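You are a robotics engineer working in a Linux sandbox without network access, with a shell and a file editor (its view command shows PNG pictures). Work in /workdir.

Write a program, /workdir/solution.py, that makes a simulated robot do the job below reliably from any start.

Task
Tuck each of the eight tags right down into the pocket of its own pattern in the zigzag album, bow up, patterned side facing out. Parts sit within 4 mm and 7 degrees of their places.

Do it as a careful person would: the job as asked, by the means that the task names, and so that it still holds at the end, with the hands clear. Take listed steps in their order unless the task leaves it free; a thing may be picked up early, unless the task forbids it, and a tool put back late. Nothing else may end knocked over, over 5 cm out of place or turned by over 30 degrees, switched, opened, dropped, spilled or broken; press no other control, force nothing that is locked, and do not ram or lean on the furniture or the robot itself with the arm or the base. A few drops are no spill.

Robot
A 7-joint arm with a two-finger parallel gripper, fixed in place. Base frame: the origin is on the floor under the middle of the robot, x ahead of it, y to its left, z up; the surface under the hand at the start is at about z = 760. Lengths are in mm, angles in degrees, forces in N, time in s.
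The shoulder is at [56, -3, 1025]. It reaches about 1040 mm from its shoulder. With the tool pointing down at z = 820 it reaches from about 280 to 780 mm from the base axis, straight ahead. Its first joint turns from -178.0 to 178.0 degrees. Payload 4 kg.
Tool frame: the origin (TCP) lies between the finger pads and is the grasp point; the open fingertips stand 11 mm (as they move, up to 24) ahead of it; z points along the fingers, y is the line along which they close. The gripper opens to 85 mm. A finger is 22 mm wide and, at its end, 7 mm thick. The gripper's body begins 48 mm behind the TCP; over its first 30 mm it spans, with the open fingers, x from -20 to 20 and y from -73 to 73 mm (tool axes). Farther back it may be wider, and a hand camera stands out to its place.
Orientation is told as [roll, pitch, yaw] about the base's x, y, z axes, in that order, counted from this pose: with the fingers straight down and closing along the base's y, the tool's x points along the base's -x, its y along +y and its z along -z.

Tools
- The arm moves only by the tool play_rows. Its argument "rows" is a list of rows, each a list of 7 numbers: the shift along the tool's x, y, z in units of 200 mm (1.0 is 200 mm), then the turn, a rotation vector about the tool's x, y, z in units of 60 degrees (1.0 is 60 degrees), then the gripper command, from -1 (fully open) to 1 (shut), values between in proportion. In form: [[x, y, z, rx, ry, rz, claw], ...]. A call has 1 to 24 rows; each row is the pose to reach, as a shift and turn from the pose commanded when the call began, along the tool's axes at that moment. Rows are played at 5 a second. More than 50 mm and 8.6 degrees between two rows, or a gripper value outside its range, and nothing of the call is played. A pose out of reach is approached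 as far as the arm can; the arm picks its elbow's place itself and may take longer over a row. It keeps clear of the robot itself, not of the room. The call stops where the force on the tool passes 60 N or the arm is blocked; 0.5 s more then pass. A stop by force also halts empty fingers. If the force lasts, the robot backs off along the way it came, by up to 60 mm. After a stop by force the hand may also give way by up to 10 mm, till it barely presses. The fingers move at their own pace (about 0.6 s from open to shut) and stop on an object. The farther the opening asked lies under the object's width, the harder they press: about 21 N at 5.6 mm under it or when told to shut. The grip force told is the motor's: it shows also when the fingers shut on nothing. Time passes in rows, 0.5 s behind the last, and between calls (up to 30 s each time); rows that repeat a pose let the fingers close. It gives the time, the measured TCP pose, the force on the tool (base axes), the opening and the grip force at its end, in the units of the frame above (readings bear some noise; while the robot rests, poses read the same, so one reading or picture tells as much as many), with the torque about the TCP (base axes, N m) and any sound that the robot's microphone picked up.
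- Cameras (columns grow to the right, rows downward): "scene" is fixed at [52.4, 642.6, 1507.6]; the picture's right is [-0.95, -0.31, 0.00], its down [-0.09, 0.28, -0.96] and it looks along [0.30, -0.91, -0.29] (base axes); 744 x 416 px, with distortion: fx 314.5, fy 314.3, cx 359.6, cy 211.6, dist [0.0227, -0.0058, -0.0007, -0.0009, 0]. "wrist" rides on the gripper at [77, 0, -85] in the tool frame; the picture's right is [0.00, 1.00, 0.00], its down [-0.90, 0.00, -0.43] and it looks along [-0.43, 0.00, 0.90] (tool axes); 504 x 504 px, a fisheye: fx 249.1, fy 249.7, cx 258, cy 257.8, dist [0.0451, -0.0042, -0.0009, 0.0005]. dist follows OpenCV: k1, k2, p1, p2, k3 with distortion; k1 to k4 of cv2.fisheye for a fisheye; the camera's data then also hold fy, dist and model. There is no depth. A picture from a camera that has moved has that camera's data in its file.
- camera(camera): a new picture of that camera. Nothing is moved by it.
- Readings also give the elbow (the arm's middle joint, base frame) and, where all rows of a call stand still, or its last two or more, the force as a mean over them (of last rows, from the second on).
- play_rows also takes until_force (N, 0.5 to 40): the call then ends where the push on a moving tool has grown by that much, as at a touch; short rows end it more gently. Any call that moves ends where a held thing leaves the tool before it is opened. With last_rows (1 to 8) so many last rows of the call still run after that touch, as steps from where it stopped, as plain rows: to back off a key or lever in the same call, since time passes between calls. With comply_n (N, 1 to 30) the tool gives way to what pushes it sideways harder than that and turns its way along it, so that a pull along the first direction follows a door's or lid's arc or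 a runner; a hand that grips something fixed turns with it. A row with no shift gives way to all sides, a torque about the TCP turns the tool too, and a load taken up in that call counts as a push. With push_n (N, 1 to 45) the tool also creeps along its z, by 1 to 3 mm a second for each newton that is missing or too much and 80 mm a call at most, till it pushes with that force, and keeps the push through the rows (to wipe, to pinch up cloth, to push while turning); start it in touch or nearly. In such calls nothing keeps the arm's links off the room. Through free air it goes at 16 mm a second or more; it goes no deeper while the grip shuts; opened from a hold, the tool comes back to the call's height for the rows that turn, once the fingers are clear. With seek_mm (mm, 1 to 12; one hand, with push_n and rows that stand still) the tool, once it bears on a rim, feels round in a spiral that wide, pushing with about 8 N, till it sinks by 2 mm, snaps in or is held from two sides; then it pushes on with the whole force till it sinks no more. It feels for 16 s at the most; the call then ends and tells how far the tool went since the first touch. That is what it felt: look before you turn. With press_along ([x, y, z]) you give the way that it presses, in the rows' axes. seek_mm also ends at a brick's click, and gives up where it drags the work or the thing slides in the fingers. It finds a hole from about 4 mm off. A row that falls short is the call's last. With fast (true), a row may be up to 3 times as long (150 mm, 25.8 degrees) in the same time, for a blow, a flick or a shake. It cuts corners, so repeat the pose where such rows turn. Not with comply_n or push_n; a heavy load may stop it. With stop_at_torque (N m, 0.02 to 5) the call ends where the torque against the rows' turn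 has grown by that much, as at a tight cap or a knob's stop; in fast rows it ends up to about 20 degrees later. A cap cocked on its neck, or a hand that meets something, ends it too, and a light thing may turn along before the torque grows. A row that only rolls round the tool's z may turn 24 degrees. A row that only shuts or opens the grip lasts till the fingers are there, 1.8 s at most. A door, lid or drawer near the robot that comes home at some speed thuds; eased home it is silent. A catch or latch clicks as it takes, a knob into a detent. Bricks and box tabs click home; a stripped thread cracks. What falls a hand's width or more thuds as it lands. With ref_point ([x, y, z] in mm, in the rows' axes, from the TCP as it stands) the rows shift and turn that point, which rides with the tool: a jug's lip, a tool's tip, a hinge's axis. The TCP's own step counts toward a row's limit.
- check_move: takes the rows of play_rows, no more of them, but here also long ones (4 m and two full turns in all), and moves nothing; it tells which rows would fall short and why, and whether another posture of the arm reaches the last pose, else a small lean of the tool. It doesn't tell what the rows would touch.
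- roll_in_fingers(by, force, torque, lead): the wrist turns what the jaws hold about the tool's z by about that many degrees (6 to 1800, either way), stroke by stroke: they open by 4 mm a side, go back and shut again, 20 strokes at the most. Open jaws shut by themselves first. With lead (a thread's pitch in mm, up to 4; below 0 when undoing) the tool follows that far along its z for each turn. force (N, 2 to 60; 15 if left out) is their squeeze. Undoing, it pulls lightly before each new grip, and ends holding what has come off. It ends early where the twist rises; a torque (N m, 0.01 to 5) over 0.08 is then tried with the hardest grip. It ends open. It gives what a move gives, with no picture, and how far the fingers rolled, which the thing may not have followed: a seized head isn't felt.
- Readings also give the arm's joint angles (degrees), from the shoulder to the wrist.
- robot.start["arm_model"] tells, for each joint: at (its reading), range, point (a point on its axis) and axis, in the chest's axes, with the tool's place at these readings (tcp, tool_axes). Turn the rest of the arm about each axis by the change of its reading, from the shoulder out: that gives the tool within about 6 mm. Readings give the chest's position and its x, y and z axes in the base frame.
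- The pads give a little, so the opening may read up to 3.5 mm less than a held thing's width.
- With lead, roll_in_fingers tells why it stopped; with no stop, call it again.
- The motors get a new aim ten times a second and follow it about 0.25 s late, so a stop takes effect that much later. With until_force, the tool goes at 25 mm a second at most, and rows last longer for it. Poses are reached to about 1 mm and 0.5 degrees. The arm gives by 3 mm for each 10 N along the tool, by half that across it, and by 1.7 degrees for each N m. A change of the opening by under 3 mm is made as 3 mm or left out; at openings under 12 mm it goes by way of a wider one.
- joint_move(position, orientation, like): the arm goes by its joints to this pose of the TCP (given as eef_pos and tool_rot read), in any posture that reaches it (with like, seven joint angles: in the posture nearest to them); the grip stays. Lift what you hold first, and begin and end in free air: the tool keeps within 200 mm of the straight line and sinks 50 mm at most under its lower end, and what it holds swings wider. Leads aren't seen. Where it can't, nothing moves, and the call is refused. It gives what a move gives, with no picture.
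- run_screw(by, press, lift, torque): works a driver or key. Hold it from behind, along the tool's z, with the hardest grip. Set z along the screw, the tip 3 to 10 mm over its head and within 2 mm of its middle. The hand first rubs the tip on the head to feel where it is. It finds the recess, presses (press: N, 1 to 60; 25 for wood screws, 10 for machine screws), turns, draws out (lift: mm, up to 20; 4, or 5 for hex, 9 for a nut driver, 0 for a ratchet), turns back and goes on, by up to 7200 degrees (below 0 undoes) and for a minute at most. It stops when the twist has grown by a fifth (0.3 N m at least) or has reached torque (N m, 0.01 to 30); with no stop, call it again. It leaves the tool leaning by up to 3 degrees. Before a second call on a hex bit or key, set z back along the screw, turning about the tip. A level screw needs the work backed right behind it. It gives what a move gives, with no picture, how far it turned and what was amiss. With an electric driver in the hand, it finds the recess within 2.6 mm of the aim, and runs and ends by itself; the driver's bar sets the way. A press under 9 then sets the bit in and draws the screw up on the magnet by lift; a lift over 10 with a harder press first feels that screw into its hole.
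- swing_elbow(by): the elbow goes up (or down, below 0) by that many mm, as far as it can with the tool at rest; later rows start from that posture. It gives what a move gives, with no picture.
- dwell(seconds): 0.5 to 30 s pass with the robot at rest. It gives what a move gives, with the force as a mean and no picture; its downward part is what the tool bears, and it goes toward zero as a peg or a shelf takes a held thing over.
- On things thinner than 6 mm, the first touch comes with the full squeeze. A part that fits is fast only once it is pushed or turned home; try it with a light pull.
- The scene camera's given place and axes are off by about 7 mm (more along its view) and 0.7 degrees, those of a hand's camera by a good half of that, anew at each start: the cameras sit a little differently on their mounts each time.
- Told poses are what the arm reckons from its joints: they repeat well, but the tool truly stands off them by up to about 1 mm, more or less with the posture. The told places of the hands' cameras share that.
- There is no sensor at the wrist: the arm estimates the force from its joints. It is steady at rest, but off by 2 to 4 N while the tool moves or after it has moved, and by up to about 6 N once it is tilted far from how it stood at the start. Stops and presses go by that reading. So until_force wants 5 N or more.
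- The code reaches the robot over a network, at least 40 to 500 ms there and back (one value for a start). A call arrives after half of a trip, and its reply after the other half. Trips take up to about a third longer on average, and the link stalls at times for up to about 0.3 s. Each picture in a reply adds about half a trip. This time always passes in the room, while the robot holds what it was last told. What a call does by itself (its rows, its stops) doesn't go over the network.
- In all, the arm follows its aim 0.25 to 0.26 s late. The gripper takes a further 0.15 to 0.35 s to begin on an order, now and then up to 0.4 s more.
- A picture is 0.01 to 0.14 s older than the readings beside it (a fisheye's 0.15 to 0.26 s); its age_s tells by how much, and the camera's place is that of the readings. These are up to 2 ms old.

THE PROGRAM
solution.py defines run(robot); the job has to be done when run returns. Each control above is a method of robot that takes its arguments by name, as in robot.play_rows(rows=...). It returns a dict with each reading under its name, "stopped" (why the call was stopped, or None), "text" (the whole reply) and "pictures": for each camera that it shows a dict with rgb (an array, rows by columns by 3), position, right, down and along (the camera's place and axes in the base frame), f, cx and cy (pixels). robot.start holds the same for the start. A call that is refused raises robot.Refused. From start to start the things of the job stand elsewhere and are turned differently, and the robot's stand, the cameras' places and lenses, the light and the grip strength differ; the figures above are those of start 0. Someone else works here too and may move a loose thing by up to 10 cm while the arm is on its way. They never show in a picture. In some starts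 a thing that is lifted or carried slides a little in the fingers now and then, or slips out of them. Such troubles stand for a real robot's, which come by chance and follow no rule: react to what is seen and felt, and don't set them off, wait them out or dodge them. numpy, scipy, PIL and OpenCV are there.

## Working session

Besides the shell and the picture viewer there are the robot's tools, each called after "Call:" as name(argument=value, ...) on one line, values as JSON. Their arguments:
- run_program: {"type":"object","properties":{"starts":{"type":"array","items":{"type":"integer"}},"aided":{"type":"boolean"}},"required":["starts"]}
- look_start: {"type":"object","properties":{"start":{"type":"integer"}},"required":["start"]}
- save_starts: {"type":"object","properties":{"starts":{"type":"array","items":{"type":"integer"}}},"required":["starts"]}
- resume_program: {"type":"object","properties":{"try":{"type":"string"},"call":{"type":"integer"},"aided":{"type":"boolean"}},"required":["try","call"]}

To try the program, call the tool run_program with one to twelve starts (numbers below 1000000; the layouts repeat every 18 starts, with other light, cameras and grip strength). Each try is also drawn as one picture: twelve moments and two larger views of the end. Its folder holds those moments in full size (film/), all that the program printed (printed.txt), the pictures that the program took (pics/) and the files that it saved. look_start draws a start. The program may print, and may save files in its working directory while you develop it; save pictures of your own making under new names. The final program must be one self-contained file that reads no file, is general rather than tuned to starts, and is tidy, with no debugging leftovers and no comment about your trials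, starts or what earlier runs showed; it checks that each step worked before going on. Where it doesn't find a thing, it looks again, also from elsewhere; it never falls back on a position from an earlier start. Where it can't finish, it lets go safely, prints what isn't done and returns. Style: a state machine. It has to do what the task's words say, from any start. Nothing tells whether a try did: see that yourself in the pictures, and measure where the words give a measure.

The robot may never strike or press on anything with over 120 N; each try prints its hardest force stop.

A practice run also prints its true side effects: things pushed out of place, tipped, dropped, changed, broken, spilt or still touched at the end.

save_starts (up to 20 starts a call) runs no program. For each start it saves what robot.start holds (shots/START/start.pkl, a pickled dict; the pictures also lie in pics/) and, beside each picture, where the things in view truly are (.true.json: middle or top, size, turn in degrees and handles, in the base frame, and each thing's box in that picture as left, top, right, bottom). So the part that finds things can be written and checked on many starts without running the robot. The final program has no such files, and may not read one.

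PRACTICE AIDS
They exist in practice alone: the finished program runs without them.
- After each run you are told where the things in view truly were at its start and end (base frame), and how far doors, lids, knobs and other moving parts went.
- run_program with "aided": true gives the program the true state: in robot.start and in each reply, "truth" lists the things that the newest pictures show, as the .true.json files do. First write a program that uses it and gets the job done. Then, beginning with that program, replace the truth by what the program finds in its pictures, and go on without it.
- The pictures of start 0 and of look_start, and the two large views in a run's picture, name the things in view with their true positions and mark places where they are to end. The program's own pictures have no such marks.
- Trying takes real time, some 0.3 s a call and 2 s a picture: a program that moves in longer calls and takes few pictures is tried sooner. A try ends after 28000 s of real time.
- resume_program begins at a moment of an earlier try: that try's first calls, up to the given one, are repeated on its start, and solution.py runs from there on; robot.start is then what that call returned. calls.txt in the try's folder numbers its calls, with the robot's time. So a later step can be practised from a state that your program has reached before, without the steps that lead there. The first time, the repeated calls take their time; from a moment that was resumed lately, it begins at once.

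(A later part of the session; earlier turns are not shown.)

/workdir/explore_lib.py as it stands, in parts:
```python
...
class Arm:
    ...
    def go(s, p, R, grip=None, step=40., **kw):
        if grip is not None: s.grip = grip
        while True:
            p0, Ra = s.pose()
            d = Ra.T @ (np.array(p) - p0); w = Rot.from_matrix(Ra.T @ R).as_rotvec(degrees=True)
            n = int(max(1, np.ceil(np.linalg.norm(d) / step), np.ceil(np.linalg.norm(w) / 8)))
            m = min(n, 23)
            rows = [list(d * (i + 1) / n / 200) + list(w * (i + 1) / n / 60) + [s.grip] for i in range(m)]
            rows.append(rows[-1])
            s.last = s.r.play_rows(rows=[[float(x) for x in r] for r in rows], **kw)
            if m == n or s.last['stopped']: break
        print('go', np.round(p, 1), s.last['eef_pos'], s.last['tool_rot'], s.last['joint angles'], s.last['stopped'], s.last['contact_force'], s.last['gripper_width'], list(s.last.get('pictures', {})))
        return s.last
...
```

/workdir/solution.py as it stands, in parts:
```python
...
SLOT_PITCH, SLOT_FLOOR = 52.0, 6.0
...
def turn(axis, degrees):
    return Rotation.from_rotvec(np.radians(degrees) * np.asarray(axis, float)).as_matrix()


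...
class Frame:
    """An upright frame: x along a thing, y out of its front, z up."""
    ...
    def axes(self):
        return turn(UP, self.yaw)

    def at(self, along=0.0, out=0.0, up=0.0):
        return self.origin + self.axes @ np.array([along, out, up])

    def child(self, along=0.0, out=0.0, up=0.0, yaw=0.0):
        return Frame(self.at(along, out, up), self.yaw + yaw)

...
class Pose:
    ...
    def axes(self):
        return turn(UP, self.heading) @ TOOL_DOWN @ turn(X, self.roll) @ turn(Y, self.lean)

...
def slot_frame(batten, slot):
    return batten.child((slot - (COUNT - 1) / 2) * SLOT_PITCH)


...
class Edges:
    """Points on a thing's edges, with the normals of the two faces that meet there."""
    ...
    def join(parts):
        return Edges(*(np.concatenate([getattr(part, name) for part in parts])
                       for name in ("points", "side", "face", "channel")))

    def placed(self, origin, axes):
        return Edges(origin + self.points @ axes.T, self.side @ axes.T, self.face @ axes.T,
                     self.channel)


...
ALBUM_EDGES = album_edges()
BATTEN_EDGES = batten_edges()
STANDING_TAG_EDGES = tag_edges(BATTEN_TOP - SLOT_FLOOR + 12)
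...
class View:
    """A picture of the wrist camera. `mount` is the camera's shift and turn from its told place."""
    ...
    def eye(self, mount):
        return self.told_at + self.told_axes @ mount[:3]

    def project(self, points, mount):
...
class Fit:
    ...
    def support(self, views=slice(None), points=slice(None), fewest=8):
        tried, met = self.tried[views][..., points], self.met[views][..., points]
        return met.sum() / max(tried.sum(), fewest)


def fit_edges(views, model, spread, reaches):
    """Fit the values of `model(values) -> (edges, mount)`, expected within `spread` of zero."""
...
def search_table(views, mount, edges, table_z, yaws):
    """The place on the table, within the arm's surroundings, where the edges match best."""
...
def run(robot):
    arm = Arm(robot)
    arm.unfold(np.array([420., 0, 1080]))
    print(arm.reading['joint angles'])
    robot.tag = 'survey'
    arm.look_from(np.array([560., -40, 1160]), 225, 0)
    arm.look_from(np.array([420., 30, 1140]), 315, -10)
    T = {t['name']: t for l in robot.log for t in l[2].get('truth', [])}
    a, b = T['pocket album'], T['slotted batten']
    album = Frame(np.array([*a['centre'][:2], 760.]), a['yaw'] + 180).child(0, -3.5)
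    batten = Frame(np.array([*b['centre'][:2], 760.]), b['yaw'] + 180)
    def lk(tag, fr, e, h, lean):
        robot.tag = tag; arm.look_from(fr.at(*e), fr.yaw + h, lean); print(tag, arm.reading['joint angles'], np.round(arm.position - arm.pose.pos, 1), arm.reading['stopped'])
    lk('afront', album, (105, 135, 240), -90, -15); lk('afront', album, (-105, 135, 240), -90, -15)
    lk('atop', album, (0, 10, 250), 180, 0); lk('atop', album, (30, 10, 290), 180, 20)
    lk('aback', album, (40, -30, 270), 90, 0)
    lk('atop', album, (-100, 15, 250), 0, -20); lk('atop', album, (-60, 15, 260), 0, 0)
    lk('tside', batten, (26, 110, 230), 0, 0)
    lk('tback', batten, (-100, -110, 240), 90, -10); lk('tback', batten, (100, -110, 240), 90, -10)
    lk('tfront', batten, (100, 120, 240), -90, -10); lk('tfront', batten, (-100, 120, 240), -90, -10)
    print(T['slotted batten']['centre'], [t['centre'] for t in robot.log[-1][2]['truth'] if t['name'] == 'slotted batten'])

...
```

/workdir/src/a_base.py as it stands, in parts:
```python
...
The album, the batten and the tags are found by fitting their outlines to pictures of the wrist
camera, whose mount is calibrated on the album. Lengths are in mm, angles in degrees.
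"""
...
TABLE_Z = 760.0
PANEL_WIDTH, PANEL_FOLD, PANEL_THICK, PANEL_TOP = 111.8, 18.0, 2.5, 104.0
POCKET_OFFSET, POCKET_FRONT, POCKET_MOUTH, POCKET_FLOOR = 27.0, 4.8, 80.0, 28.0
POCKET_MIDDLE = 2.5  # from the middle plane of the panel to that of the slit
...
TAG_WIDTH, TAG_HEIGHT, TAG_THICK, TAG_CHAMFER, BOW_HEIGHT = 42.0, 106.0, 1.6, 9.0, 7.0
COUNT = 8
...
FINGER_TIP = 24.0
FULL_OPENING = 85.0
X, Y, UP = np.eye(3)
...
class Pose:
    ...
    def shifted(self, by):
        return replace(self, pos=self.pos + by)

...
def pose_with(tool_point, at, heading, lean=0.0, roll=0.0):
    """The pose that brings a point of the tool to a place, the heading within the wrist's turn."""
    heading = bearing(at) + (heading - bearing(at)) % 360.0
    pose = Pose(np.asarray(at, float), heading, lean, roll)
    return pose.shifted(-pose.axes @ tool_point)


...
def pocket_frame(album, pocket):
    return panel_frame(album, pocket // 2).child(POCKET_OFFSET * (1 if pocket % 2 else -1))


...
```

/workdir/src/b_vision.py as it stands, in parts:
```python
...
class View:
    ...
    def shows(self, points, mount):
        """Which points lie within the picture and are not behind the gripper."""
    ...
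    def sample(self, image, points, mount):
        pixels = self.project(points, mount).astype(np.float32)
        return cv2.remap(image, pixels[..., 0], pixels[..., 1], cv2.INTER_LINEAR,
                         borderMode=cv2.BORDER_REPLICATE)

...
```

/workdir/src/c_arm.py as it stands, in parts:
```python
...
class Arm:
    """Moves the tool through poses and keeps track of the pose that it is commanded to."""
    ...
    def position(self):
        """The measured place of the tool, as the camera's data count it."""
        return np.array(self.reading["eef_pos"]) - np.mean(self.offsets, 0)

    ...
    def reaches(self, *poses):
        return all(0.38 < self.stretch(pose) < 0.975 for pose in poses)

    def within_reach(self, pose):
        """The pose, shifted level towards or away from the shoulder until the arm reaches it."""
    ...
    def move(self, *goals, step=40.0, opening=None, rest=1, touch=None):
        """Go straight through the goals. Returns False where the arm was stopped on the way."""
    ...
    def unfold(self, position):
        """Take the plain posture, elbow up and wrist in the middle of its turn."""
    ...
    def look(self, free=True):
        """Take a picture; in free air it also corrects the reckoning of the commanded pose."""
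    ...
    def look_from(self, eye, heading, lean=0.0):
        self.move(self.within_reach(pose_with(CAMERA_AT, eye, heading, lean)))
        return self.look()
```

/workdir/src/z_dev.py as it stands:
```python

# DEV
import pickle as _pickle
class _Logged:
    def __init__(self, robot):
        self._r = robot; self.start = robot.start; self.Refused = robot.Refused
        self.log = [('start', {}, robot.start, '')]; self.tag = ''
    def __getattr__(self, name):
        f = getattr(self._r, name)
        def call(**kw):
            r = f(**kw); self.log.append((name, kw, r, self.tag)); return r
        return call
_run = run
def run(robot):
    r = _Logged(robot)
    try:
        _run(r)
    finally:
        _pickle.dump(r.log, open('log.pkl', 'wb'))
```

Call:
run_program(starts=[2,8,9], aided=true)

```text
start 2: the program ran to its end; ended at 54 s after 31 calls; force stops 0; side effects: none; picture: runs/006_start2/film.png
truly, at the start (base frame, mm): teal pocket tag middle [692.0, 0.0, 822.0], turned -137.0 degrees; pink pocket tag middle [613.0, -67.0, 822.0], turned -137.0 degrees; yellow pocket tag middle [764.0, 75.0, 822.0], turned -137.0 degrees; black pocket tag middle [537.0, -138.0, 822.0], turned 43.0 degrees; purple pocket tag middle [730.0, 35.0, 822.0], turned -137.0 degrees; green pocket tag middle [499.0, -174.0, 822.0], turned -137.0 degrees; red pocket tag middle [578.0, -107.0, 822.0], turned -137.0 degrees; blue pocket tag middle [654.0, -36.0, 822.0], turned 43.0 degrees; album cover middle [566.0, -497.0, 822.0], turned to 139.3 degrees (shut 0.0, open 194.0); metal table lamp middle [802.0, -400.0, 1081.0], turned -135.0 degrees; pocket album middle [704.0, -138.0, 812.0], turned -135.0 degrees; slotted batten middle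 [633.0, -52.0, 773.0], turned -137.0 degrees; lamp button middle [756.0, -412.0, 789.0], slid to -0.0 (shut 0.0, open 4.0); dotted tag middle [525.0, -641.0, 840.0], turned -135.0 degrees; lamp shade middle [802.0, -400.0, 1289.0], turned to 0.0 degrees (shut 0.0, open 360.0); scrapbook album middle [519.0, -676.0, 822.0], turned -135.0 degrees
truly, at the end (base frame, mm): teal pocket tag middle [692.0, 0.0, 822.0], turned -137.0 degrees; pink pocket tag middle [613.0, -67.0, 822.0], turned -137.0 degrees; yellow pocket tag middle [764.0, 75.0, 822.0], turned -137.0 degrees; black pocket tag middle [537.0, -138.0, 822.0], turned 43.0 degrees; purple pocket tag middle [730.0, 35.0, 822.0], turned -137.0 degrees; green pocket tag middle [499.0, -174.0, 822.0], turned -137.0 degrees; red pocket tag middle [578.0, -107.0, 822.0], turned -137.0 degrees; blue pocket tag middle [654.0, -36.0, 822.0], turned 43.0 degrees; slotted batten middle [633.0, -52.0, 773.0], turned -137.0 degrees; pocket album middle [704.0, -138.0, 812.0], turned -135.0 degrees; metal table lamp middle [802.0, -400.0, 1081.0], turned -135.0 degrees; lamp button middle [756.0, -412.0, 789.0], slid to -0.0 (shut 0.0, open 4.0)
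truly, parts that move: album cover turns from 0 (shut) to 194 (open) degrees: 139.3 at the start, 139.3 to 139.3 on the way, 139.3 at the end; lamp button slides from 0 (shut) to 4 (open) mm: -0 at the start, -0 to -0 on the way, -0 at the end; lamp shade turns from 0 (shut) to 360 (open) degrees: 0 at the start, 0 to 0 on the way, 0 at the end
[-0.4, 6.8, -0.3, 93.0, 0.2, 80.3, 0.0]
afront [-3.7, 51.8, -14.2, 48.6, 23.6, 71.6, 125.0] [0.4 0.6 0.1] None
afront [-25.6, 33.5, -17.1, 84.4, 22.2, 52.2, 135.3] [-0.2 -0.4  0.6] None
atop [-17.8, 47.3, 0.2, 56.6, -0.1, 76.2, 62.9] [0.  0.3 0. ] None
atop [-25.7, 45.2, -9.1, 61.6, -12.8, 65.7, 69.3] [ 0.  -0.3 -0.5] None
aback [-0.5, 52.5, 19.6, 43.5, -15.3, 85.7, -31.1] [ 0.3  0.1 -0. ] None
atop [-7.4, 45.4, 27.8, 61.3, -40.1, 74.0, -97.9] [-0.4  0.2  1. ] None
atop [0.1, 56.4, 34.8, 40.5, -28.1, 88.5, -113.4] [-0.2 -0.2 -0.4] None
tside [27.1, 46.2, 35.6, 69.4, -26.3, 72.2, -128.8] [-0.5  0.3  0. ] None
tback [-11.4, 41.5, 12.6, 68.6, -13.0, 79.8, -22.1] [-0.1 -0.2  0.1] None
tback [-0.7, 60.5, 11.4, 29.1, -16.5, 98.4, -41.2] [-0.5  0.2 -0.4] None
tfront [2.8, 44.9, -9.9, 62.2, 16.4, 68.7, 118.1] [ 0.3 -0.3  0.1] None
tfront [-16.0, 26.2, -11.9, 96.8, 15.4, 50.9, 129.6] [-0.5 -0.2  0.3] None
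[633.0, -52.0, 773.0] [[633.0, -52.0, 773.0]]

start 8: the program ran to its end; ended at 52 s after 31 calls; force stops 0; side effects: none; picture: runs/006_start8/film.png
truly, at the start (base frame, mm): teal pocket tag middle [585.0, -27.0, 822.0], turned -142.0 degrees; pink pocket tag middle [500.0, -88.0, 822.0], turned -142.0 degrees; yellow pocket tag middle [663.0, 41.0, 822.0], turned -142.0 degrees; black pocket tag middle [419.0, -153.0, 822.0], turned 38.0 degrees; purple pocket tag middle [626.0, 5.0, 822.0], turned -142.0 degrees; green pocket tag middle [378.0, -185.0, 822.0], turned -142.0 degrees; red pocket tag middle [463.0, -124.0, 822.0], turned -142.0 degrees; blue pocket tag middle [544.0, -60.0, 822.0], turned 38.0 degrees; slotted batten middle [522.0, -74.0, 773.0], turned -142.0 degrees; pocket album middle [668.0, -173.0, 812.0], turned -135.0 degrees
truly, at the end (base frame, mm): teal pocket tag middle [585.0, -27.0, 822.0], turned -142.0 degrees; pink pocket tag middle [500.0, -88.0, 822.0], turned -142.0 degrees; yellow pocket tag middle [663.0, 41.0, 822.0], turned -142.0 degrees; black pocket tag middle [419.0, -153.0, 822.0], turned 38.0 degrees; purple pocket tag middle [626.0, 5.0, 822.0], turned -142.0 degrees; green pocket tag middle [378.0, -185.0, 822.0], turned -142.0 degrees; red pocket tag middle [463.0, -124.0, 822.0], turned -142.0 degrees; blue pocket tag middle [544.0, -60.0, 822.0], turned 38.0 degrees; slotted batten middle [522.0, -74.0, 773.0], turned -142.0 degrees; pocket album middle [668.0, -173.0, 812.0], turned -135.0 degrees; album cover middle [531.0, -533.0, 822.0], turned to 139.3 degrees (shut 0.0, open 194.0)
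truly, parts that move: lamp button slides from 0 (shut) to 4 (open) mm: -0 at the start, -0 to -0 on the way, -0 at the end; album cover turns from 0 (shut) to 194 (open) degrees: 139.3 at the start, 139.3 to 139.3 on the way, 139.3 at the end; lamp shade turns from 0 (shut) to 360 (open) degrees: 0 at the start, 0 to 0 on the way, 0 at the end
[-0.6, 6.7, -0.8, 93.1, 0.4, 80.0, -0.1]
afront [-8.3, 46.3, -14.6, 59.6, 23.2, 66.1, 125.9] [ 0.  -0.5 -0.1] None
afront [-31.7, 30.7, -17.7, 89.6, 21.1, 48.9, 140.1] [-0.6 -0.3  0.1] None
atop [-21.8, 43.9, 0.7, 63.3, -0.4, 72.8, 67.5] [ 0.2  0.1 -0.3] None
atop [-30.2, 42.2, -8.7, 67.3, -14.0, 64.1, 74.4] [0.5 0.3 0.2] None
aback [-2.1, 47.4, 20.8, 54.4, -15.3, 80.5, -25.7] [-0.3  0.5 -0.2] None
atop [-9.2, 43.3, 31.4, 66.6, -42.1, 74.5, -90.7] [-0.  -0.3  0.3] None
atop [0.4, 52.2, 38.4, 51.5, -29.5, 83.8, -106.1] [ 0.5  0.4 -0.5] None
tside [35.4, 35.5, 42.2, 92.8, -26.2, 62.2, -127.8] [-0.3  0.1  0.4] None
tback [-10.5, 28.9, 20.9, 93.0, -14.6, 69.8, -15.8] [ 0.  -0.1 -0.1] None
tback [2.2, 44.1, 19.0, 64.5, -19.7, 81.6, -34.9] [-0.2  0.  -0.4] None
tfront [-5.0, 32.5, -18.0, 87.2, 22.1, 58.7, 106.9] [-0.2 -0.3 -0.1] None
tfront [-28.3, 14.5, -19.5, 115.6, 16.3, 44.3, 126.4] [ 0.6 -0.  -0. ] None
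[522.0, -74.0, 773.0] [[522.0, -74.0, 773.0]]

start 9: the program ran to its end; ended at 52 s after 31 calls; force stops 0; side effects: none; picture: runs/006_start9/film.png
truly, at the start (base frame, mm): teal pocket tag middle [508.0, 6.0, 822.0], turned -128.0 degrees; pink pocket tag middle [440.0, -73.0, 822.0], turned -128.0 degrees; yellow pocket tag middle [568.0, 91.0, 822.0], turned -128.0 degrees; black pocket tag middle [376.0, -155.0, 822.0], turned 52.0 degrees; purple pocket tag middle [540.0, 47.0, 822.0], turned -128.0 degrees; green pocket tag middle [345.0, -196.0, 822.0], turned -128.0 degrees; red pocket tag middle [412.0, -117.0, 822.0], turned -128.0 degrees; blue pocket tag middle [476.0, -35.0, 822.0], turned 52.0 degrees; metal table lamp middle [661.0, -400.0, 1081.0], turned -135.0 degrees; pocket album middle [562.0, -138.0, 812.0], turned -135.0 degrees; lamp button middle [615.0, -412.0, 789.0], slid to -0.0 (shut 0.0, open 4.0); album cover middle [425.0, -498.0, 822.0], turned to 139.3 degrees (shut 0.0, open 194.0); slotted batten middle [458.0, -54.0, 773.0], turned -128.0 degrees; lamp shade middle [661.0, -400.0, 1289.0], turned to 0.0 degrees (shut 0.0, open 360.0); dotted tag middle [383.0, -641.0, 840.0], turned -135.0 degrees
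truly, at the end (base frame, mm): teal pocket tag middle [508.0, 6.0, 822.0], turned -128.0 degrees; pink pocket tag middle [440.0, -73.0, 822.0], turned -128.0 degrees; yellow pocket tag middle [568.0, 91.0, 822.0], turned -128.0 degrees; black pocket tag middle [376.0, -155.0, 822.0], turned 52.0 degrees; purple pocket tag middle [540.0, 47.0, 822.0], turned -128.0 degrees; green pocket tag middle [345.0, -196.0, 822.0], turned -128.0 degrees; red pocket tag middle [412.0, -117.0, 822.0], turned -128.0 degrees; blue pocket tag middle [476.0, -35.0, 822.0], turned 52.0 degrees; slotted batten middle [458.0, -54.0, 773.0], turned -128.0 degrees; pocket album middle [562.0, -138.0, 812.0], turned -135.0 degrees; album cover middle [425.0, -498.0, 822.0], turned to 139.3 degrees (shut 0.0, open 194.0); metal table lamp middle [661.0, -400.0, 1081.0], turned -135.0 degrees; lamp button middle [615.0, -412.0, 789.0], slid to -0.0 (shut 0.0, open 4.0)
truly, parts that move: lamp button slides from 0 (shut) to 4 (open) mm: -0 at the start, -0 to -0 on the way, -0 at the end; album cover turns from 0 (shut) to 194 (open) degrees: 139.3 at the start, 139.3 to 139.3 on the way, 139.3 at the end; lamp shade turns from 0 (shut) to 360 (open) degrees: 0 at the start, 0 to 0 on the way, 0 at the end
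[-0.4, 6.8, -0.1, 92.9, -0.1, 80.3, 0.2]
afront [-8.9, 32.5, -17.2, 86.4, 25.1, 54.9, 116.8] [-0.1  0.5 -0.3] None
afront [-36.4, 18.0, -19.5, 110.2, 19.0, 40.7, 140.4] [-0.   0.1  0.2] None
atop [-23.9, 29.6, -1.0, 90.1, 0.4, 60.1, 67.8] [0.4 0.  0.4] None
atop [-34.7, 28.5, -10.4, 92.7, -16.9, 53.7, 80.3] [-0.2  0.2  0. ] None
aback [4.0, 32.0, 21.5, 83.7, -12.3, 66.5, -25.6] [ 0.  -0.1  0.1] None
atop [-3.3, 29.7, 35.3, 92.7, -41.1, 64.9, -81.7] [-0.3 -0.7 -0.1] None
atop [10.5, 37.8, 41.7, 82.0, -25.8, 69.9, -101.2] [ 0.2 -0.4 -0.1] None
tside [45.7, 23.9, 43.1, 111.2, -20.6, 52.8, -120.4] [-0.6 -0.1  0.7] None
tback [-6.8, 25.0, 25.2, 100.4, -12.7, 67.4, -0.9] [ 0.7 -0.8 -0. ] None
tback [9.8, 34.7, 20.3, 82.6, -16.9, 74.0, -23.8] [0.5 0.9 0.3] None
tfront [-4.3, 21.8, -19.9, 105.0, 19.8, 49.7, 116.0] [ 0.2 -0.4  0.7] None
tfront [-33.1, 7.2, -17.4, 124.7, 8.9, 39.4, 151.6] [-0.2  0.2 -0.3] None
[458.0, -54.0, 773.0] [[458.0, -54.0, 773.0]]
```

```bash
cd /workdir; cat > t5.py <<'E'
import pickle,sys,time
from solution import *
from PIL import Image
np.set_printoptions(precision=2,suppress=True,linewidth=200)
def load(d):
    log=pickle.load(open(d+'/log.pkl','rb'));w=85;V=[]
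    for n,kw,r,tag in log:
        w=r.get('gripper_width',w)
        if n=='camera': V.append((tag,View(r['pictures']['wrist'],w)))
    return log,V
def standing(batten,shift,tilt,slot):
    f=slot_frame(batten,slot); return STANDING_TAG_EDGES.placed(f.at(shift,0,SLOT_FLOOR),f.axes@turn(X,tilt))
def draw(view,edges,mount,fit=None,k=0):
    im=cv2.resize((np.clip(view.rgb/255*1.3,0,1)**.8*255).astype(np.uint8),None,fx=2,fy=2,interpolation=cv2.INTER_CUBIC)
    uv=view.project(edges.points,mount)
    for i,p in enumerate(uv):
        if fit is None or fit.tried[k,i]: cv2.circle(im,(int(p[0]*2+1),int(p[1]*2+1)),1,(0,255,0) if fit is None or fit.met[k,i] else (255,0,0),-1)
    return im[:700]
if __name__=='__main__':
  ims=[]
  for d in sys.argv[1:]:
    log,V=load(d);S=[v for t,v in V if t=='survey'];m0=np.zeros(6)
    t0=time.time();A=search_table(S,m0,ALBUM_EDGES,760,np.arange(0,360,2.));t1=time.time()
    O=Frame(np.zeros(3),0.)
    full=Edges.join([BATTEN_EDGES]+[standing(O,0,0,i) for i in range(8)])
    B=search_table(S,m0,full,760,np.arange(-45,135,1.5));t2=time.time()
    B2=search_table(S,m0,BATTEN_EDGES,760,np.arange(-45,135,1.5))
    print(d,A.at(0,3.5),A.yaw,B.origin,B.yaw,B2.origin,B2.yaw,t1-t0,t2-t1)
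    W=[v for t,v in V if t[0]=='a']
    def model(x):
        f=A.child(x[6],x[7],x[9],x[8]); e=ALBUM_EDGES.placed(np.zeros(3),np.eye(3)); e.points=e.points*(1+x[10],1+x[10],1); return e.placed(f.origin,f.axes),x[:6]
    t0=time.time();F=fit_edges(W,model,[5,5,5,.6,.6,.6,10,10,3,3,.01],(20,10,5,3,2));x=F.values;mount=x[:6]
    A1=A.child(x[6],x[7],x[9],x[8])
    print('  cal',x[:6],A1.at(0,3.5),round(A1.yaw,2),'w',round(111.8*(1+x[10]),2),[round(F.support(k),2) for k in range(len(W))],F.tried.sum(1),time.time()-t0)
    for names in (('tfront',),('tfront','tback'),('tside',)):
        W=[v for t,v in V if t in names]
        def model(x):
            f=Frame(np.array([*B.origin[:2],A1.origin[2]]),B.yaw).child(x[0],x[1],0,x[2])
            return Edges.join([BATTEN_EDGES.placed(f.origin,f.axes)]+[standing(f,x[3+i],x[11+i],i) for i in range(8)]),mount
        t0=time.time();F=fit_edges(W,model,[8,8,2]+[1]*8+[3]*8,(10,6,4,3,2));x=F.values;f=B.child(x[0],x[1],0,x[2])
        nb=len(BATTEN_EDGES.points);nt=len(STANDING_TAG_EDGES.points)
        print('  ',f.origin[:2],round(f.yaw,2),x[3:11],x[11:],round(F.support(points=slice(0,nb)),2),np.array([F.support(points=slice(nb+i*nt,nb+i*nt+nt)) for i in range(8)]),round(time.time()-t0,1))
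        if len(names)==2 and d==sys.argv[1]: ims+=[draw(W[k],model(x)[0],mount,F,k) for k in (0,2)]
  Image.fromarray(np.vstack(ims)).save('v/a.png')
E
python3 t5.py runs/006_start{9,2,8}
```

```text
runs/006_start9 [ 558.57 -135.48  760.  ] 44.0 [456. -54. 760.] 52.5 [456. -54. 760.] 52.5 0.3487541675567627 0.6589999198913574
  cal [ 0.54 -0.69  2.52 -0.01  0.2   0.29] [ 562.6  -138.36  762.49] 44.92 w 111.9 [np.float64(1.0), np.float64(1.0), np.float64(1.0), np.float64(1.0), np.float64(1.0), np.float64(1.0), np.float64(1.0)] [33 32 24 32 58 44 25] 0.13651776313781738
   [457.21 -53.3 ] 52.08 [-0.03  0.08 -0.39 -0.59 -0.22  0.4   0.42  0.26] [-2.57 -2.82  2.83 -2.51  3.04  3.66  3.53 -2.18] 0.63 [0.86 1.   0.89 0.89 0.87 0.91 1.   0.9 ] 0.4
   [457.74 -53.33] 52.11 [-0.94 -0.28 -0.21 -0.7  -0.47  0.37  0.34  0.49] [-2.33 -3.12  2.57 -2.56  3.15  3.52  3.47 -1.94] 0.39 [0.68 0.7  0.56 0.63 0.73 0.81 0.79 0.76] 0.6
   [458.   -53.71] 52.13 [-0.   -0.   -0.33 -0.08  0.11  0.16  0.18 -0.  ] [-0.    0.    2.27 -2.42  3.16  3.07  3.33  0.  ] 0.67 [0.   0.   0.62 1.   1.   0.88 1.   0.  ] 0.3
runs/006_start2 [ 705.57 -135.48  760.  ] 44.0 [636. -48. 760.] 43.5 [633. -48. 760.] 43.5 0.3283212184906006 0.6801755428314209
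  cal [ 0.35  4.95  5.39  0.1  -0.02 -0.07] [ 705.18 -138.15  760.43] 44.81 w 112.25 [np.float64(1.0), np.float64(1.0), np.float64(1.0), np.float64(1.0), np.float64(0.95), np.float64(1.0), np.float64(1.0)] [33 28 24 32 58 27 24] 0.15768814086914062
   [633.3  -50.19] 42.82 [ 1.16  0.17 -0.53 -1.13 -0.7   0.04  0.34  0.26] [-3.39 -2.77  2.89 -2.36  2.84  4.24  4.23 -0.93] 0.62 [0.89 1.   0.79 0.88 0.74 0.72 0.82 0.86] 0.4
   [634.43 -51.19] 42.83 [-0.62 -0.16 -0.14 -1.21 -0.82 -0.05 -0.37 -0.22] [-2.73 -3.66  2.   -3.21  2.1   2.59  2.31 -3.1 ] 0.49 [0.6  0.63 0.5  0.66 0.6  0.69 0.7  0.65] 0.6
   [633.3  -51.99] 42.81 [ 0.   -0.   -0.13 -0.03 -0.16  0.11  0.15  0.  ] [-0.    0.    2.65 -2.17  3.57  3.57  3.68  0.  ] 0.66 [0.   0.   0.62 1.   0.81 0.75 1.   0.  ] 0.4
runs/006_start8 [ 657.57 -171.48  760.  ] 44.0 [522. -75. 760.] 37.5 [519. -75. 760.] 37.5 0.3307075500488281 0.6848330497741699
  cal [-0.04  2.73 -6.82  0.11  0.11 -0.06] [ 668.7  -173.97  762.3 ] 45.17 w 112.04 [np.float64(1.0), np.float64(1.0), np.float64(1.0), np.float64(1.0), np.float64(1.0), np.float64(0.96), np.float64(1.0)] [35 30 26 32 60 45 26] 0.14749383926391602
   [521.74 -73.17] 38.57 [ 0.33 -0.2  -0.73 -0.51 -0.05  0.12  0.54 -0.36] [-2.94 -2.43  3.45 -2.07  2.51  3.85  3.73 -1.99] 0.63 [0.83 0.96 0.63 0.83 0.74 0.76 0.7  0.88] 0.4
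   [522.26 -73.12] 38.55 [-0.37 -0.64 -0.64 -0.42 -0.48 -0.52 -0.19 -0.41] [-2.95 -2.67  3.26 -2.44  2.38  3.2   3.15 -2.16] 0.46 [0.55 0.57 0.45 0.61 0.44 0.7  0.62 0.58] 0.5
   [523.14 -74.1 ] 38.63 [ 0.   -0.   -0.   -0.03 -0.31  0.15  0.22 -0.  ] [ 0.    0.    2.29 -2.27  3.6   3.74  3.75  0.  ] 0.65 [0.   0.   0.88 1.   0.69 0.75 1.   0.  ] 0.4
```

View /workdir/v/a.png

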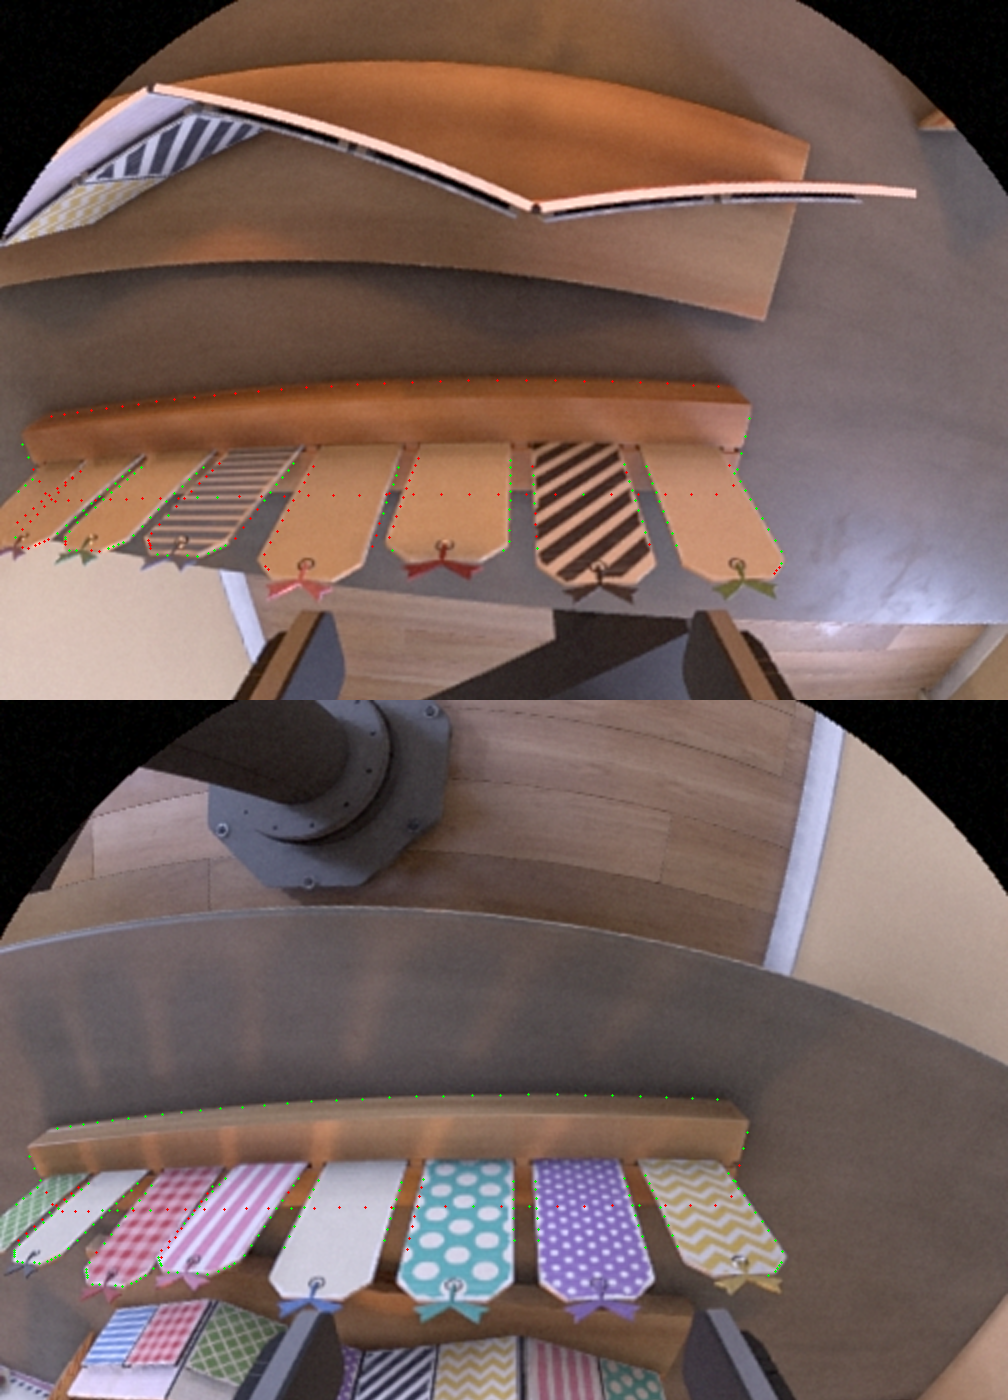

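```bash
cd /workdir; sed -i 's/= 111.8, 18.0, 2.5, 104.0/= 112.0, 18.0, 2.5, 104.0/' src/a_base.py
cat > src/b2_pattern.py <<'E'

class Swatch:
    """A patch of paper seen square on, at a pixel to the millimetre."""

    def __init__(self, view, mount, origin, axes, half_width, heights):
        across, up = np.meshgrid(np.arange(-half_width, half_width + 0.1), np.arange(*heights))
        points = origin + across[..., None] * axes[:, 0] + up[..., None] * axes[:, 2]
        self.seen = view.shows(points, mount).mean()
        colour = gaussian_filter(np.log(view.sample(view.rgb, points, mount) + 4), (0.8, 0.8, 0))
        colour -= gaussian_filter(colour, (12, 12, 0))
        self.shade = colour.mean(2)
        self.contrast = float(self.shade.std())
        ink = colour[self.shade < np.quantile(self.shade, 0.3)].mean(0)
        paper = colour[self.shade > np.quantile(self.shade, 0.85)].mean(0)
        self.hue = (ink - paper) / (np.linalg.norm(ink - paper) + 1e-6)

    def unlikeness(self, other):
        """0 for the same print, towards 1 for another, whatever the light."""
        rows, columns = (np.array(self.shade.shape) - 28) // 2
        middle = self.shade[rows:rows + 28, columns:columns + 28]
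        print_match = cv2.matchTemplate(other.shade, middle, cv2.TM_CCOEFF_NORMED).max()
        return 1.0 - float(print_match) + float(np.linalg.norm(self.hue - other.hue))

E
cat > t6.py <<'E'
from t5 import *
for d in sys.argv[1:]:
    log,V=load(d);S=[v for t,v in V if t=='survey'];m0=np.zeros(6)
    A=search_table(S,m0,ALBUM_EDGES,760,np.arange(0,360,2.))
    B=search_table(S,m0,BATTEN_EDGES,760,np.arange(-45,135,1.5))
    W=[v for t,v in V if t[0]=='a']
    def model(x):
        f=A.child(x[6],x[7],x[9],x[8]); return ALBUM_EDGES.placed(f.origin,f.axes),x[:6]
    x=fit_edges(W,model,[5,5,5,.6,.6,.6,10,10,3,1],(20,10,5,3,2)).values;mount=x[:6];A=A.child(x[6],x[7],x[9],x[8]);print(mount,A.origin)
    Fv=[v for t,v in V if t=='tfront'];Bv=[v for t,v in V if t=='tback'];Av=[v for t,v in V if t=='afront']
    def model(x):
        f=Frame(np.array([*B.origin[:2],A.origin[2]]),B.yaw).child(x[0],x[1],0,x[2])
        return Edges.join([BATTEN_EDGES.placed(f.origin,f.axes)]+[standing(f,x[3+i],x[11+i],i) for i in range(8)]),mount
    x=fit_edges(Fv,model,[8,8,2]+[1]*8+[3]*8,(10,6,4,3,2)).values;B=B.child(x[0],x[1],A.origin[2]-760,x[2]);print(x[11:])
    near=lambda vs,p:min(vs,key=lambda v:np.linalg.norm(v.eye(mount)-p))
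    P=[]
    for i in range(8):
        f=pocket_frame(A,i);P.append(Swatch(near(Av,f.origin),mount,f.at(0,POCKET_FRONT),f.axes,23,(27,77)))
    T=[]
    for i in range(8):
        f=slot_frame(B,i);ax=f.axes@turn(X,x[11+i]);o=f.at(x[3+i],0,6)
        a=Swatch(near(Fv,o),mount,o,ax,17,(36,90));b=Swatch(near(Bv,o),mount,o,ax@turn(UP,180),17,(36,90))
        t=max(a,b,key=lambda s:s.contrast)
        if d==sys.argv[1] or i in(1,4): print(i,np.array([a.contrast,b.contrast,a.seen,b.seen]),np.array([t.unlikeness(p) for p in P]))
        T.append([t.unlikeness(p) for p in P])
    T=np.array(T);print(T.min(1),np.sort(T,1)[:,1],[p.seen for p in P]==[1]*8)
E
cat src/a_base.py src/b_vision.py src/b2_pattern.py src/c_arm.py > solution.py; python3 t6.py runs/006_start{9,2,8}
```

```text
[ 0.52 -0.56  2.58  0.05  0.2   0.29] [ 565.1  -140.84  762.34]
[-2.53 -2.76  2.9  -2.45  3.08  3.7   3.56 -2.13]
0 [0.13 0.02 1.   1.  ] [1.34 1.3  0.11 1.25 0.93 0.91 1.52 1.3 ]
1 [0.02 0.54 1.   0.98] [1.28 1.28 0.77 1.14 0.14 1.21 1.31 0.98]
2 [0.16 0.02 0.83 1.  ] [1.53 0.08 1.36 1.3  1.4  0.96 0.45 1.51]
3 [0.12 0.02 1.   1.  ] [1.57 0.42 1.51 1.2  1.39 1.46 0.11 1.41]
4 [0.02 0.14 0.85 1.  ] [0.23 1.24 1.2  1.04 0.96 1.39 1.39 1.28]
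5 [0.17 0.02 0.83 1.  ] [1.27 1.55 1.4  1.41 1.07 1.75 1.51 0.15]
6 [0.1  0.02 0.83 1.  ] [1.12 1.37 1.3  0.27 1.15 1.64 1.27 1.36]
7 [0.1  0.02 1.   1.  ] [1.68 1.06 0.97 1.64 1.41 0.22 1.49 1.8 ]
[0.11 0.14 0.08 0.11 0.23 0.15 0.27 0.22] [0.91 0.77 0.45 0.42 0.96 1.07 1.12 0.97] True
[ 0.36  4.48  5.66 -0.02 -0.03 -0.06] [ 707.61 -140.63  760.34]
[-3.54 -2.92  2.75 -2.49  2.8   4.11  4.13 -1.04]
1 [0.02 0.48 1.   0.98] [1.24 1.26 0.7  1.06 0.12 1.15 1.3  0.93]
4 [0.02 0.09 0.8  1.  ] [0.26 1.28 1.19 1.05 0.98 1.34 1.39 1.29]
[0.16 0.12 0.09 0.07 0.26 0.18 0.38 0.48] [0.92 0.7  0.42 0.34 0.98 1.05 1.14 1.05] True
[-0.04  2.51 -6.53  0.09  0.11 -0.05] [ 671.21 -176.41  762.04]
[-2.97 -2.46  3.42 -2.11  2.51  3.83  3.72 -2.01]
1 [0.02 0.48 0.94 1.  ] [1.22 1.2  0.68 0.97 0.16 1.15 1.28 0.96]
4 [0.04 0.08 0.82 1.  ] [0.29 1.32 1.16 1.01 1.   1.36 1.4  1.27]
[0.19 0.16 0.08 0.08 0.29 0.16 0.35 0.36] [0.88 0.68 0.39 0.34 1.   1.01 1.12 0.99] True
```

```bash
cd /workdir; cat > src/d_job.py <<'E'

# ---------------------------------------------------------------- the job

@dataclass
class Tag:
    """A tag in the batten: where it stands in its slot, how it faces and where it belongs."""
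    slot: int
    shift: float = 0.0
    tilt: float = 0.0
    turned: bool = False
    pocket: int = -1
    front: Swatch = None
    tries: int = 0


@dataclass
class Hold:
    """How the hand holds a tag: its heading from the print's own frame, its lean, the tag's foot."""
    heading: float
    lean: float
    foot: np.ndarray = field(default_factory=lambda: np.zeros(3))

    def pose(self, frame, along=0.0, out=0.0, up=0.0, tilt=0.0):
        """The tool pose that puts the foot there, the tag's top tilted `tilt` out of the front."""
        roll = tilt if self.heading == 0 else -tilt
        return pose_with(self.foot, frame.at(along, out, up), frame.yaw + self.heading, self.lean, roll)


def planned_hold(heading, lean):
    depth = 21.0 - 0.2 * abs(lean)
    down_the_tag = turn(Y, -lean) @ UP
    return Hold(heading, lean, UP * (FINGER_TIP - depth / 2) + down_the_tag * (TAG_HEIGHT - depth / 2))


class Job:
    """The state machine. Each state is a method that returns the next one, or None at the end."""

    SURVEY_PLACES = ((490, 0), (430, -200), (430, 200), (560, -100))
    CARRY_HEIGHT = SLOT_FLOOR + TAG_HEIGHT + BOW_HEIGHT + 12
    READY_OPENING = 26.0

    def __init__(self, robot):
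        self.robot = robot
        self.arm = Arm(robot)
        self.mount = np.zeros(6)
        self.album = self.batten = None
        self.pockets = []
        self.tags = []
        self.tucked = set()
        self.tag = self.hold = None
        self.visits = {}

    def run(self):
        state = self.begin
        while state:
            self.visits[state.__name__] = self.visits.get(state.__name__, 0) + 1
            self.robot.tag = state.__name__  # DEV
            state = state()

    # -- finding the things

    def begin(self):
        self.arm.unfold(np.array([420.0, 0.0, TABLE_Z + 320]))
        return self.survey

    def overview(self, number):
        x, y = self.SURVEY_PLACES[number % len(self.SURVEY_PLACES)]
        self.rise()
        return [self.arm.look_from(np.array([x + 70, y - 35, TABLE_Z + 400]), 225.0),
                self.arm.look_from(np.array([x - 70, y + 35, TABLE_Z + 380]), 315.0, -10.0)]

    def rise(self, height=200.0):
        lacking = TABLE_Z + height - self.arm.pose.pos[2]
        if lacking > 0:
            self.arm.move(self.arm.within_reach(self.arm.pose.shifted(UP * lacking)))

    def survey(self):
        if self.visits["survey"] > 6:
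            return self.give_up("the album was not found")
        views = self.overview(self.visits["survey"] - 1)
        album = search_table(views, self.mount, ALBUM_EDGES, TABLE_Z, np.arange(0.0, 360.0, 2.0))
        fit = self.fit_album(views, album, (8, 8, 3), (8, 4, 2), mount_spread=1.0)
        print('survey', fit.support(), self.album)  # DEV
        if fit.support(fewest=50) < 0.7:
            return self.survey
        self.batten = self.search_batten(views)
        return self.calibrate

    def fit_album(self, views, album, spread, reaches, mount_spread=1e-3):
        mount = self.mount

        def model(values):
            frame = album.child(values[0], values[1], values[3] * 0.1, values[2])
            return ALBUM_EDGES.placed(frame.origin, frame.axes), mount + values[4:]

        fit = fit_edges(views, model, [*spread, *(mount_spread * np.array([2, 5, 5, 5, 0.6, 0.6, 0.6]))], reaches)
        values = fit.values
        self.album, self.mount = album.child(values[0], values[1], values[3] * 0.1, values[2]), mount + values[4:]
        return fit

    def look_at(self, frame, eye, heading, lean=0.0):
        return self.arm.look_from(frame.at(*eye), frame.yaw + heading, lean)

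    def calibrate(self):
        """Pictures of the album with the hand turned all round fix both album and camera."""
        stations = (((105, 135, 240), -90, -15), ((-105, 135, 240), -90, -15), ((0, 10, 250), 180, 0),
                    ((40, -20, 270), 90, 0), ((-100, 15, 250), 0, -20), ((-60, 15, 260), 0, 0))
        views = [self.look_at(self.album, *station) for station in stations]
        fit = self.fit_album(views, self.album, (10, 10, 3), (14, 8, 4, 2), mount_spread=1.0)
        print('calibrate', [round(fit.support(k), 2) for k in range(len(views))], self.album, self.mount)  # DEV
        if min(fit.support(k) for k in range(len(views))) < 0.7:
            self.mount = np.zeros(6)
            return self.survey
        self.pockets = []
        for pocket in range(COUNT):
            frame = pocket_frame(self.album, pocket)
            self.pockets.append(Swatch(self.nearest(views[:2], frame.origin), self.mount,
                                       frame.at(0, POCKET_FRONT), frame.axes, 23, (27, 77)))
        return self.read_tags

    def nearest(self, views, point):
        return min(views, key=lambda view: np.linalg.norm(view.eye(self.mount) - point))

    def search_batten(self, views):
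        """The batten's frame, its front turned away from the album's front."""
        here = Frame(np.zeros(3), 0.0)
        slots = [tag.slot for tag in self.tags] if self.tucked else range(COUNT)
        edges = Edges.join([BATTEN_EDGES] + [STANDING_TAG_EDGES.placed(*self.stance(here, Tag(slot)))
                                             for slot in slots])
        return search_table(views, self.mount, edges, self.album.origin[2],
                            self.album.yaw + np.arange(-90.0, 90.0, 1.5))

    def find_batten(self):
        if self.visits["find_batten"] > 8:
            return self.give_up("the batten was not found")
        self.batten = self.search_batten(self.overview(self.visits["find_batten"] - 1))
        return self.read_tags

    @staticmethod
    def stance(batten, tag):
        """The foot of a tag that stands in the batten, and its axes with y to the batten's front."""
        slot = slot_frame(batten, tag.slot)
        return slot.at(tag.shift, 0, SLOT_FLOOR), slot.axes @ turn(X, tag.tilt)

    def fit_batten(self, views, tags, reaches):
        """Fit the batten and the tags in it. Returns the fit, both as fitted, and the tags' supports."""
        def unpack(values):
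            return (self.batten.child(values[0], values[1], 0, values[2]),
                    [replace(tag, shift=values[3 + 2 * i], tilt=tag.tilt + values[4 + 2 * i])
                     for i, tag in enumerate(tags)])

        def model(values):
            batten, standing = unpack(values)
            return Edges.join([BATTEN_EDGES.placed(batten.origin, batten.axes)]
                              + [STANDING_TAG_EDGES.placed(*self.stance(batten, tag)) for tag in standing]), self.mount

        fit = fit_edges(views, model, [8, 8, 2] + [1, 3] * len(tags), reaches)
        first, each = len(BATTEN_EDGES.points), len(STANDING_TAG_EDGES.points)
        supports = [fit.support(points=slice(first + i * each, first + (i + 1) * each)) for i in range(len(tags))]
        return (fit, *unpack(fit.values), supports)

    def face(self, view, tag, back=False):
        foot, axes = self.stance(self.batten, tag)
        return Swatch(view, self.mount, foot, axes @ turn(UP, 180 * back), 17, (36, 90))

    def read_tags(self):
        """Look at the tags from both sides; match the printed side of each with a pocket."""
        backs = [self.look_at(self.batten, (along, -110, 240), 90, -10) for along in (-100, 100)]
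        fronts = [self.look_at(self.batten, (along, 120, 240), -90, -10) for along in (100, -100)]
        fit, self.batten, tags, supports = self.fit_batten(fronts, [Tag(slot) for slot in range(COUNT)], (10, 6, 4, 3, 2))
        print('read', np.round(supports, 2), self.batten, np.round([t.tilt for t in tags], 1))  # DEV
        tags = [tag for tag, support in zip(tags, supports) if support > 0.5]
        empty = [pocket for pocket in range(COUNT) if pocket not in self.tucked]
        if len(tags) != len(empty):
            return self.find_batten
        costs = []
        for tag in tags:
            foot = self.stance(self.batten, tag)[0]
            tag.front = self.face(self.nearest(fronts, foot), tag)
            back = self.face(self.nearest(backs, foot), tag, back=True)
            sides = np.array([[side.unlikeness(self.pockets[pocket]) for pocket in empty] for side in (tag.front, back)])
            tag.turned = bool(sides[1].min() - back.contrast < sides[0].min() - tag.front.contrast)
            costs.append(sides[int(tag.turned)])
        rows, columns = linear_sum_assignment(costs)
        for row, column in zip(rows, columns):
            tags[row].pocket = empty[column]
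        print('match', [(t.slot, t.turned, t.pocket) for t in tags], np.round(np.array(costs)[rows, columns], 2))  # DEV
        if np.array(costs)[rows, columns].max() > 0.75:
            return self.find_batten
        self.tags = tags
        return self.choose

    # -- taking a tag

    def print_frame(self, tag):
        """The upright frame of a tag in its slot, its front the printed side."""
        return slot_frame(self.batten, tag.slot).child(tag.shift, yaw=180.0 * tag.turned)

    def choose(self):
        """Fill the far pockets first, so that a leaning hand has no tucked tag under it."""
        if not self.tags:
            return self.park
        self.tag = max(self.tags, key=lambda tag: np.linalg.norm(pocket_frame(self.album, tag.pocket).origin[:2]))
        pocket, slot = pocket_frame(self.album, self.tag.pocket), self.print_frame(self.tag)
        towards_robot = 0.0 if pocket.axes[:2, 0] @ pocket.origin[:2] > 0 else 180.0
        for lean in np.arange(0.0, -41.0, -5.0):
            self.hold = planned_hold(towards_robot, lean)
            if self.arm.reaches(self.hold.pose(slot, up=SLOT_FLOOR), self.hold.pose(slot, up=self.CARRY_HEIGHT),
                                self.hold.pose(pocket, out=35, up=self.CARRY_HEIGHT),
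                                self.hold.pose(pocket, up=POCKET_MOUTH + 12)):
                print('choose', self.tag.slot, self.tag.pocket, self.hold)  # DEV
                return self.locate
        return self.give_up("a pocket or a tag is out of reach")

    def locate(self):
        """Look at the tag from the side and from above, just before it is gripped."""
        self.tag.tries += 1
        if self.tag.tries > 4:
            return self.give_up("a tag could not be taken")
        slot = slot_frame(self.batten, self.tag.slot)
        self.rise()
        self.arm.opening = self.READY_OPENING
        side = self.look_at(slot, (0, 110, 230), self.hold.heading + 180 * self.tag.turned)
        if not self.confirm_tag([side]):
            return self.find_batten
        self.arm.move(self.hold.pose(self.print_frame(self.tag), up=SLOT_FLOOR + 40))
        if not self.confirm_tag([side, self.arm.look()]):
            return self.find_batten
        return self.grip

    def confirm_tag(self, views):
        near = [tag for tag in self.tags if abs(tag.slot - self.tag.slot) <= 1]
        fit, batten, fitted, supports = self.fit_batten(views, near, (6, 4, 3, 2))
        index = [tag.slot for tag in near].index(self.tag.slot)
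        on_batten = [fit.support(k, slice(0, len(BATTEN_EDGES.points))) for k in range(len(views))]
        print('confirm', np.round(supports, 2), np.round(on_batten, 2), np.round(fit.values, 1))  # DEV
        if supports[index] < 0.45 or min(on_batten) < 0.3:
            return False
        self.batten, self.tag.shift, self.tag.tilt = batten, fitted[index].shift, fitted[index].tilt
        return True

    def grip(self):
        frame = self.print_frame(self.tag)
        grip = self.hold.pose(frame, up=SLOT_FLOOR)
        if not self.arm.move(grip, step=8, touch=10):
            self.arm.move(grip.shifted(UP * 40))
            return self.locate
        self.arm.move(grip, opening=0.0, rest=4)
        if not 0.7 < self.arm.width < 3.5:
            self.arm.move(grip, opening=self.READY_OPENING, rest=3)
            self.arm.move(grip.shifted(UP * 40))
            return self.locate
        self.arm.look(free=False)
        self.arm.move(grip.shifted(UP * 28), step=7, rest=0)
        self.arm.move(self.hold.pose(frame, up=self.CARRY_HEIGHT))
        self.arm.look()
        self.tags = [tag for tag in self.tags if tag is not self.tag]
        return self.carry

    # -- tucking it in

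    def carry(self):
        pocket = pocket_frame(self.album, self.tag.pocket)
        self.arm.move(self.hold.pose(pocket, out=60, up=self.CARRY_HEIGHT))
        self.arm.look()
        if self.arm.width < 0.7:
            print('LOST')
            return self.choose
        self.arm.move(self.hold.pose(pocket, out=35, up=self.CARRY_HEIGHT),
                      self.hold.pose(pocket, out=15, up=POCKET_MOUTH + 10, tilt=3), step=20)
        return self.align

    def align(self):
        view = self.arm.look()
        before = self.album
        fit = self.fit_album([view], self.album, (1.0, 2.0, 0.3), (6, 3, 2))
        print('align', round(fit.support(), 2), fit.tried.sum(), np.round(fit.values[:3], 2), self.arm.reading['joint angles'])  # DEV
        if self.arm.width < 0.7:
            print('LOST')
            return self.choose
        return self.insert

    def insert(self):
        pocket = pocket_frame(self.album, self.tag.pocket)
        pressed = PANEL_THICK / 2 + TAG_THICK / 2 - 2.0
        for along in (0, 2.5, -2.5, 5, -5):
            self.arm.move(self.hold.pose(pocket, along, pressed, POCKET_MOUTH + 6, tilt=3), step=5)
            entered = self.hold.pose(pocket, along, pressed, POCKET_MOUTH - 8, tilt=3)
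            self.arm.move(entered, step=2, touch=8)
            print('enter', along, np.round(self.arm.position - entered.pos, 1), self.arm.reading['contact_force'])  # DEV
            self.arm.look(free=False)
            if self.arm.position[2] - entered.pos[2] < 3:
                break
            self.arm.move(self.hold.pose(pocket, along, pressed, POCKET_MOUTH + 6, tilt=3), step=5)
        else:
            return self.give_up("a tag does not go in")
        self.arm.move(self.hold.pose(pocket, along, POCKET_MIDDLE, POCKET_MOUTH - 14),
                      self.hold.pose(pocket, along, POCKET_MIDDLE, POCKET_FLOOR + 4), step=5, touch=9, rest=0)
        seated = self.hold.pose(pocket, along, POCKET_MIDDLE, POCKET_FLOOR)
        self.arm.move(seated.shifted(-UP * 5), step=2, touch=8)
        print('seat', np.round(self.arm.position - seated.pos, 1), self.arm.reading['contact_force'], self.arm.reading['stopped'])  # DEV
        self.arm.move(seated.shifted(UP * (self.arm.position[2] - seated.pos[2] + 0.5)))
        return self.release

    def release(self):
        self.arm.move(self.arm.pose, opening=16.0, rest=3)
        self.arm.move(self.arm.pose.shifted(UP * 45), step=15)
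        self.tucked.add(self.tag.pocket)
        self.robot.tag = 'verify'  # DEV
        self.look_at(pocket_frame(self.album, self.tag.pocket), (0, 110, 260), self.hold.heading)
        return self.choose

    # -- ending

    def give_up(self, why):
        print("Not done:", why)
        return self.park

    def park(self):
        self.rise()
        self.arm.opening = FULL_OPENING
        for along in (100, -100):
            self.look_at(self.album, (along, 135, 260), -90, -15)
        return None


def run(robot):
    Job(robot).run()
E
cat > mk.sh <<'E'
#!/bin/bash
# dev build; "final" strips the dev lines
cd /workdir
if [ "$1" = final ]; then cat src/a_base.py src/b_vision.py src/b2_pattern.py src/b3_*.py src/c_arm.py src/d_job.py 2>/dev/null | grep -v '# DEV$' > solution.py
else cat src/a_base.py src/b_vision.py src/b2_pattern.py src/b3_*.py src/c_arm.py src/d_job.py src/z_dev.py 2>/dev/null > solution.py; fi
python3 -c "import solution"
E
chmod +x mk.sh
python3 - <<'E'
p='/workdir/src/z_dev.py'
s=open(p).read()
s=s.replace("""    r = _Logged(robot)
    try:
        _run(r)
    finally:
""","""    r = _Logged(robot)
    import contextlib
    np.set_printoptions(precision=2, suppress=True, linewidth=200)
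    try:
        with open('dev.txt', 'w') as f, contextlib.redirect_stdout(f):
            _run(r)
    finally:
""")
open(p,'w').write(s)
E
./mk.sh
```

```text
(no output)
```

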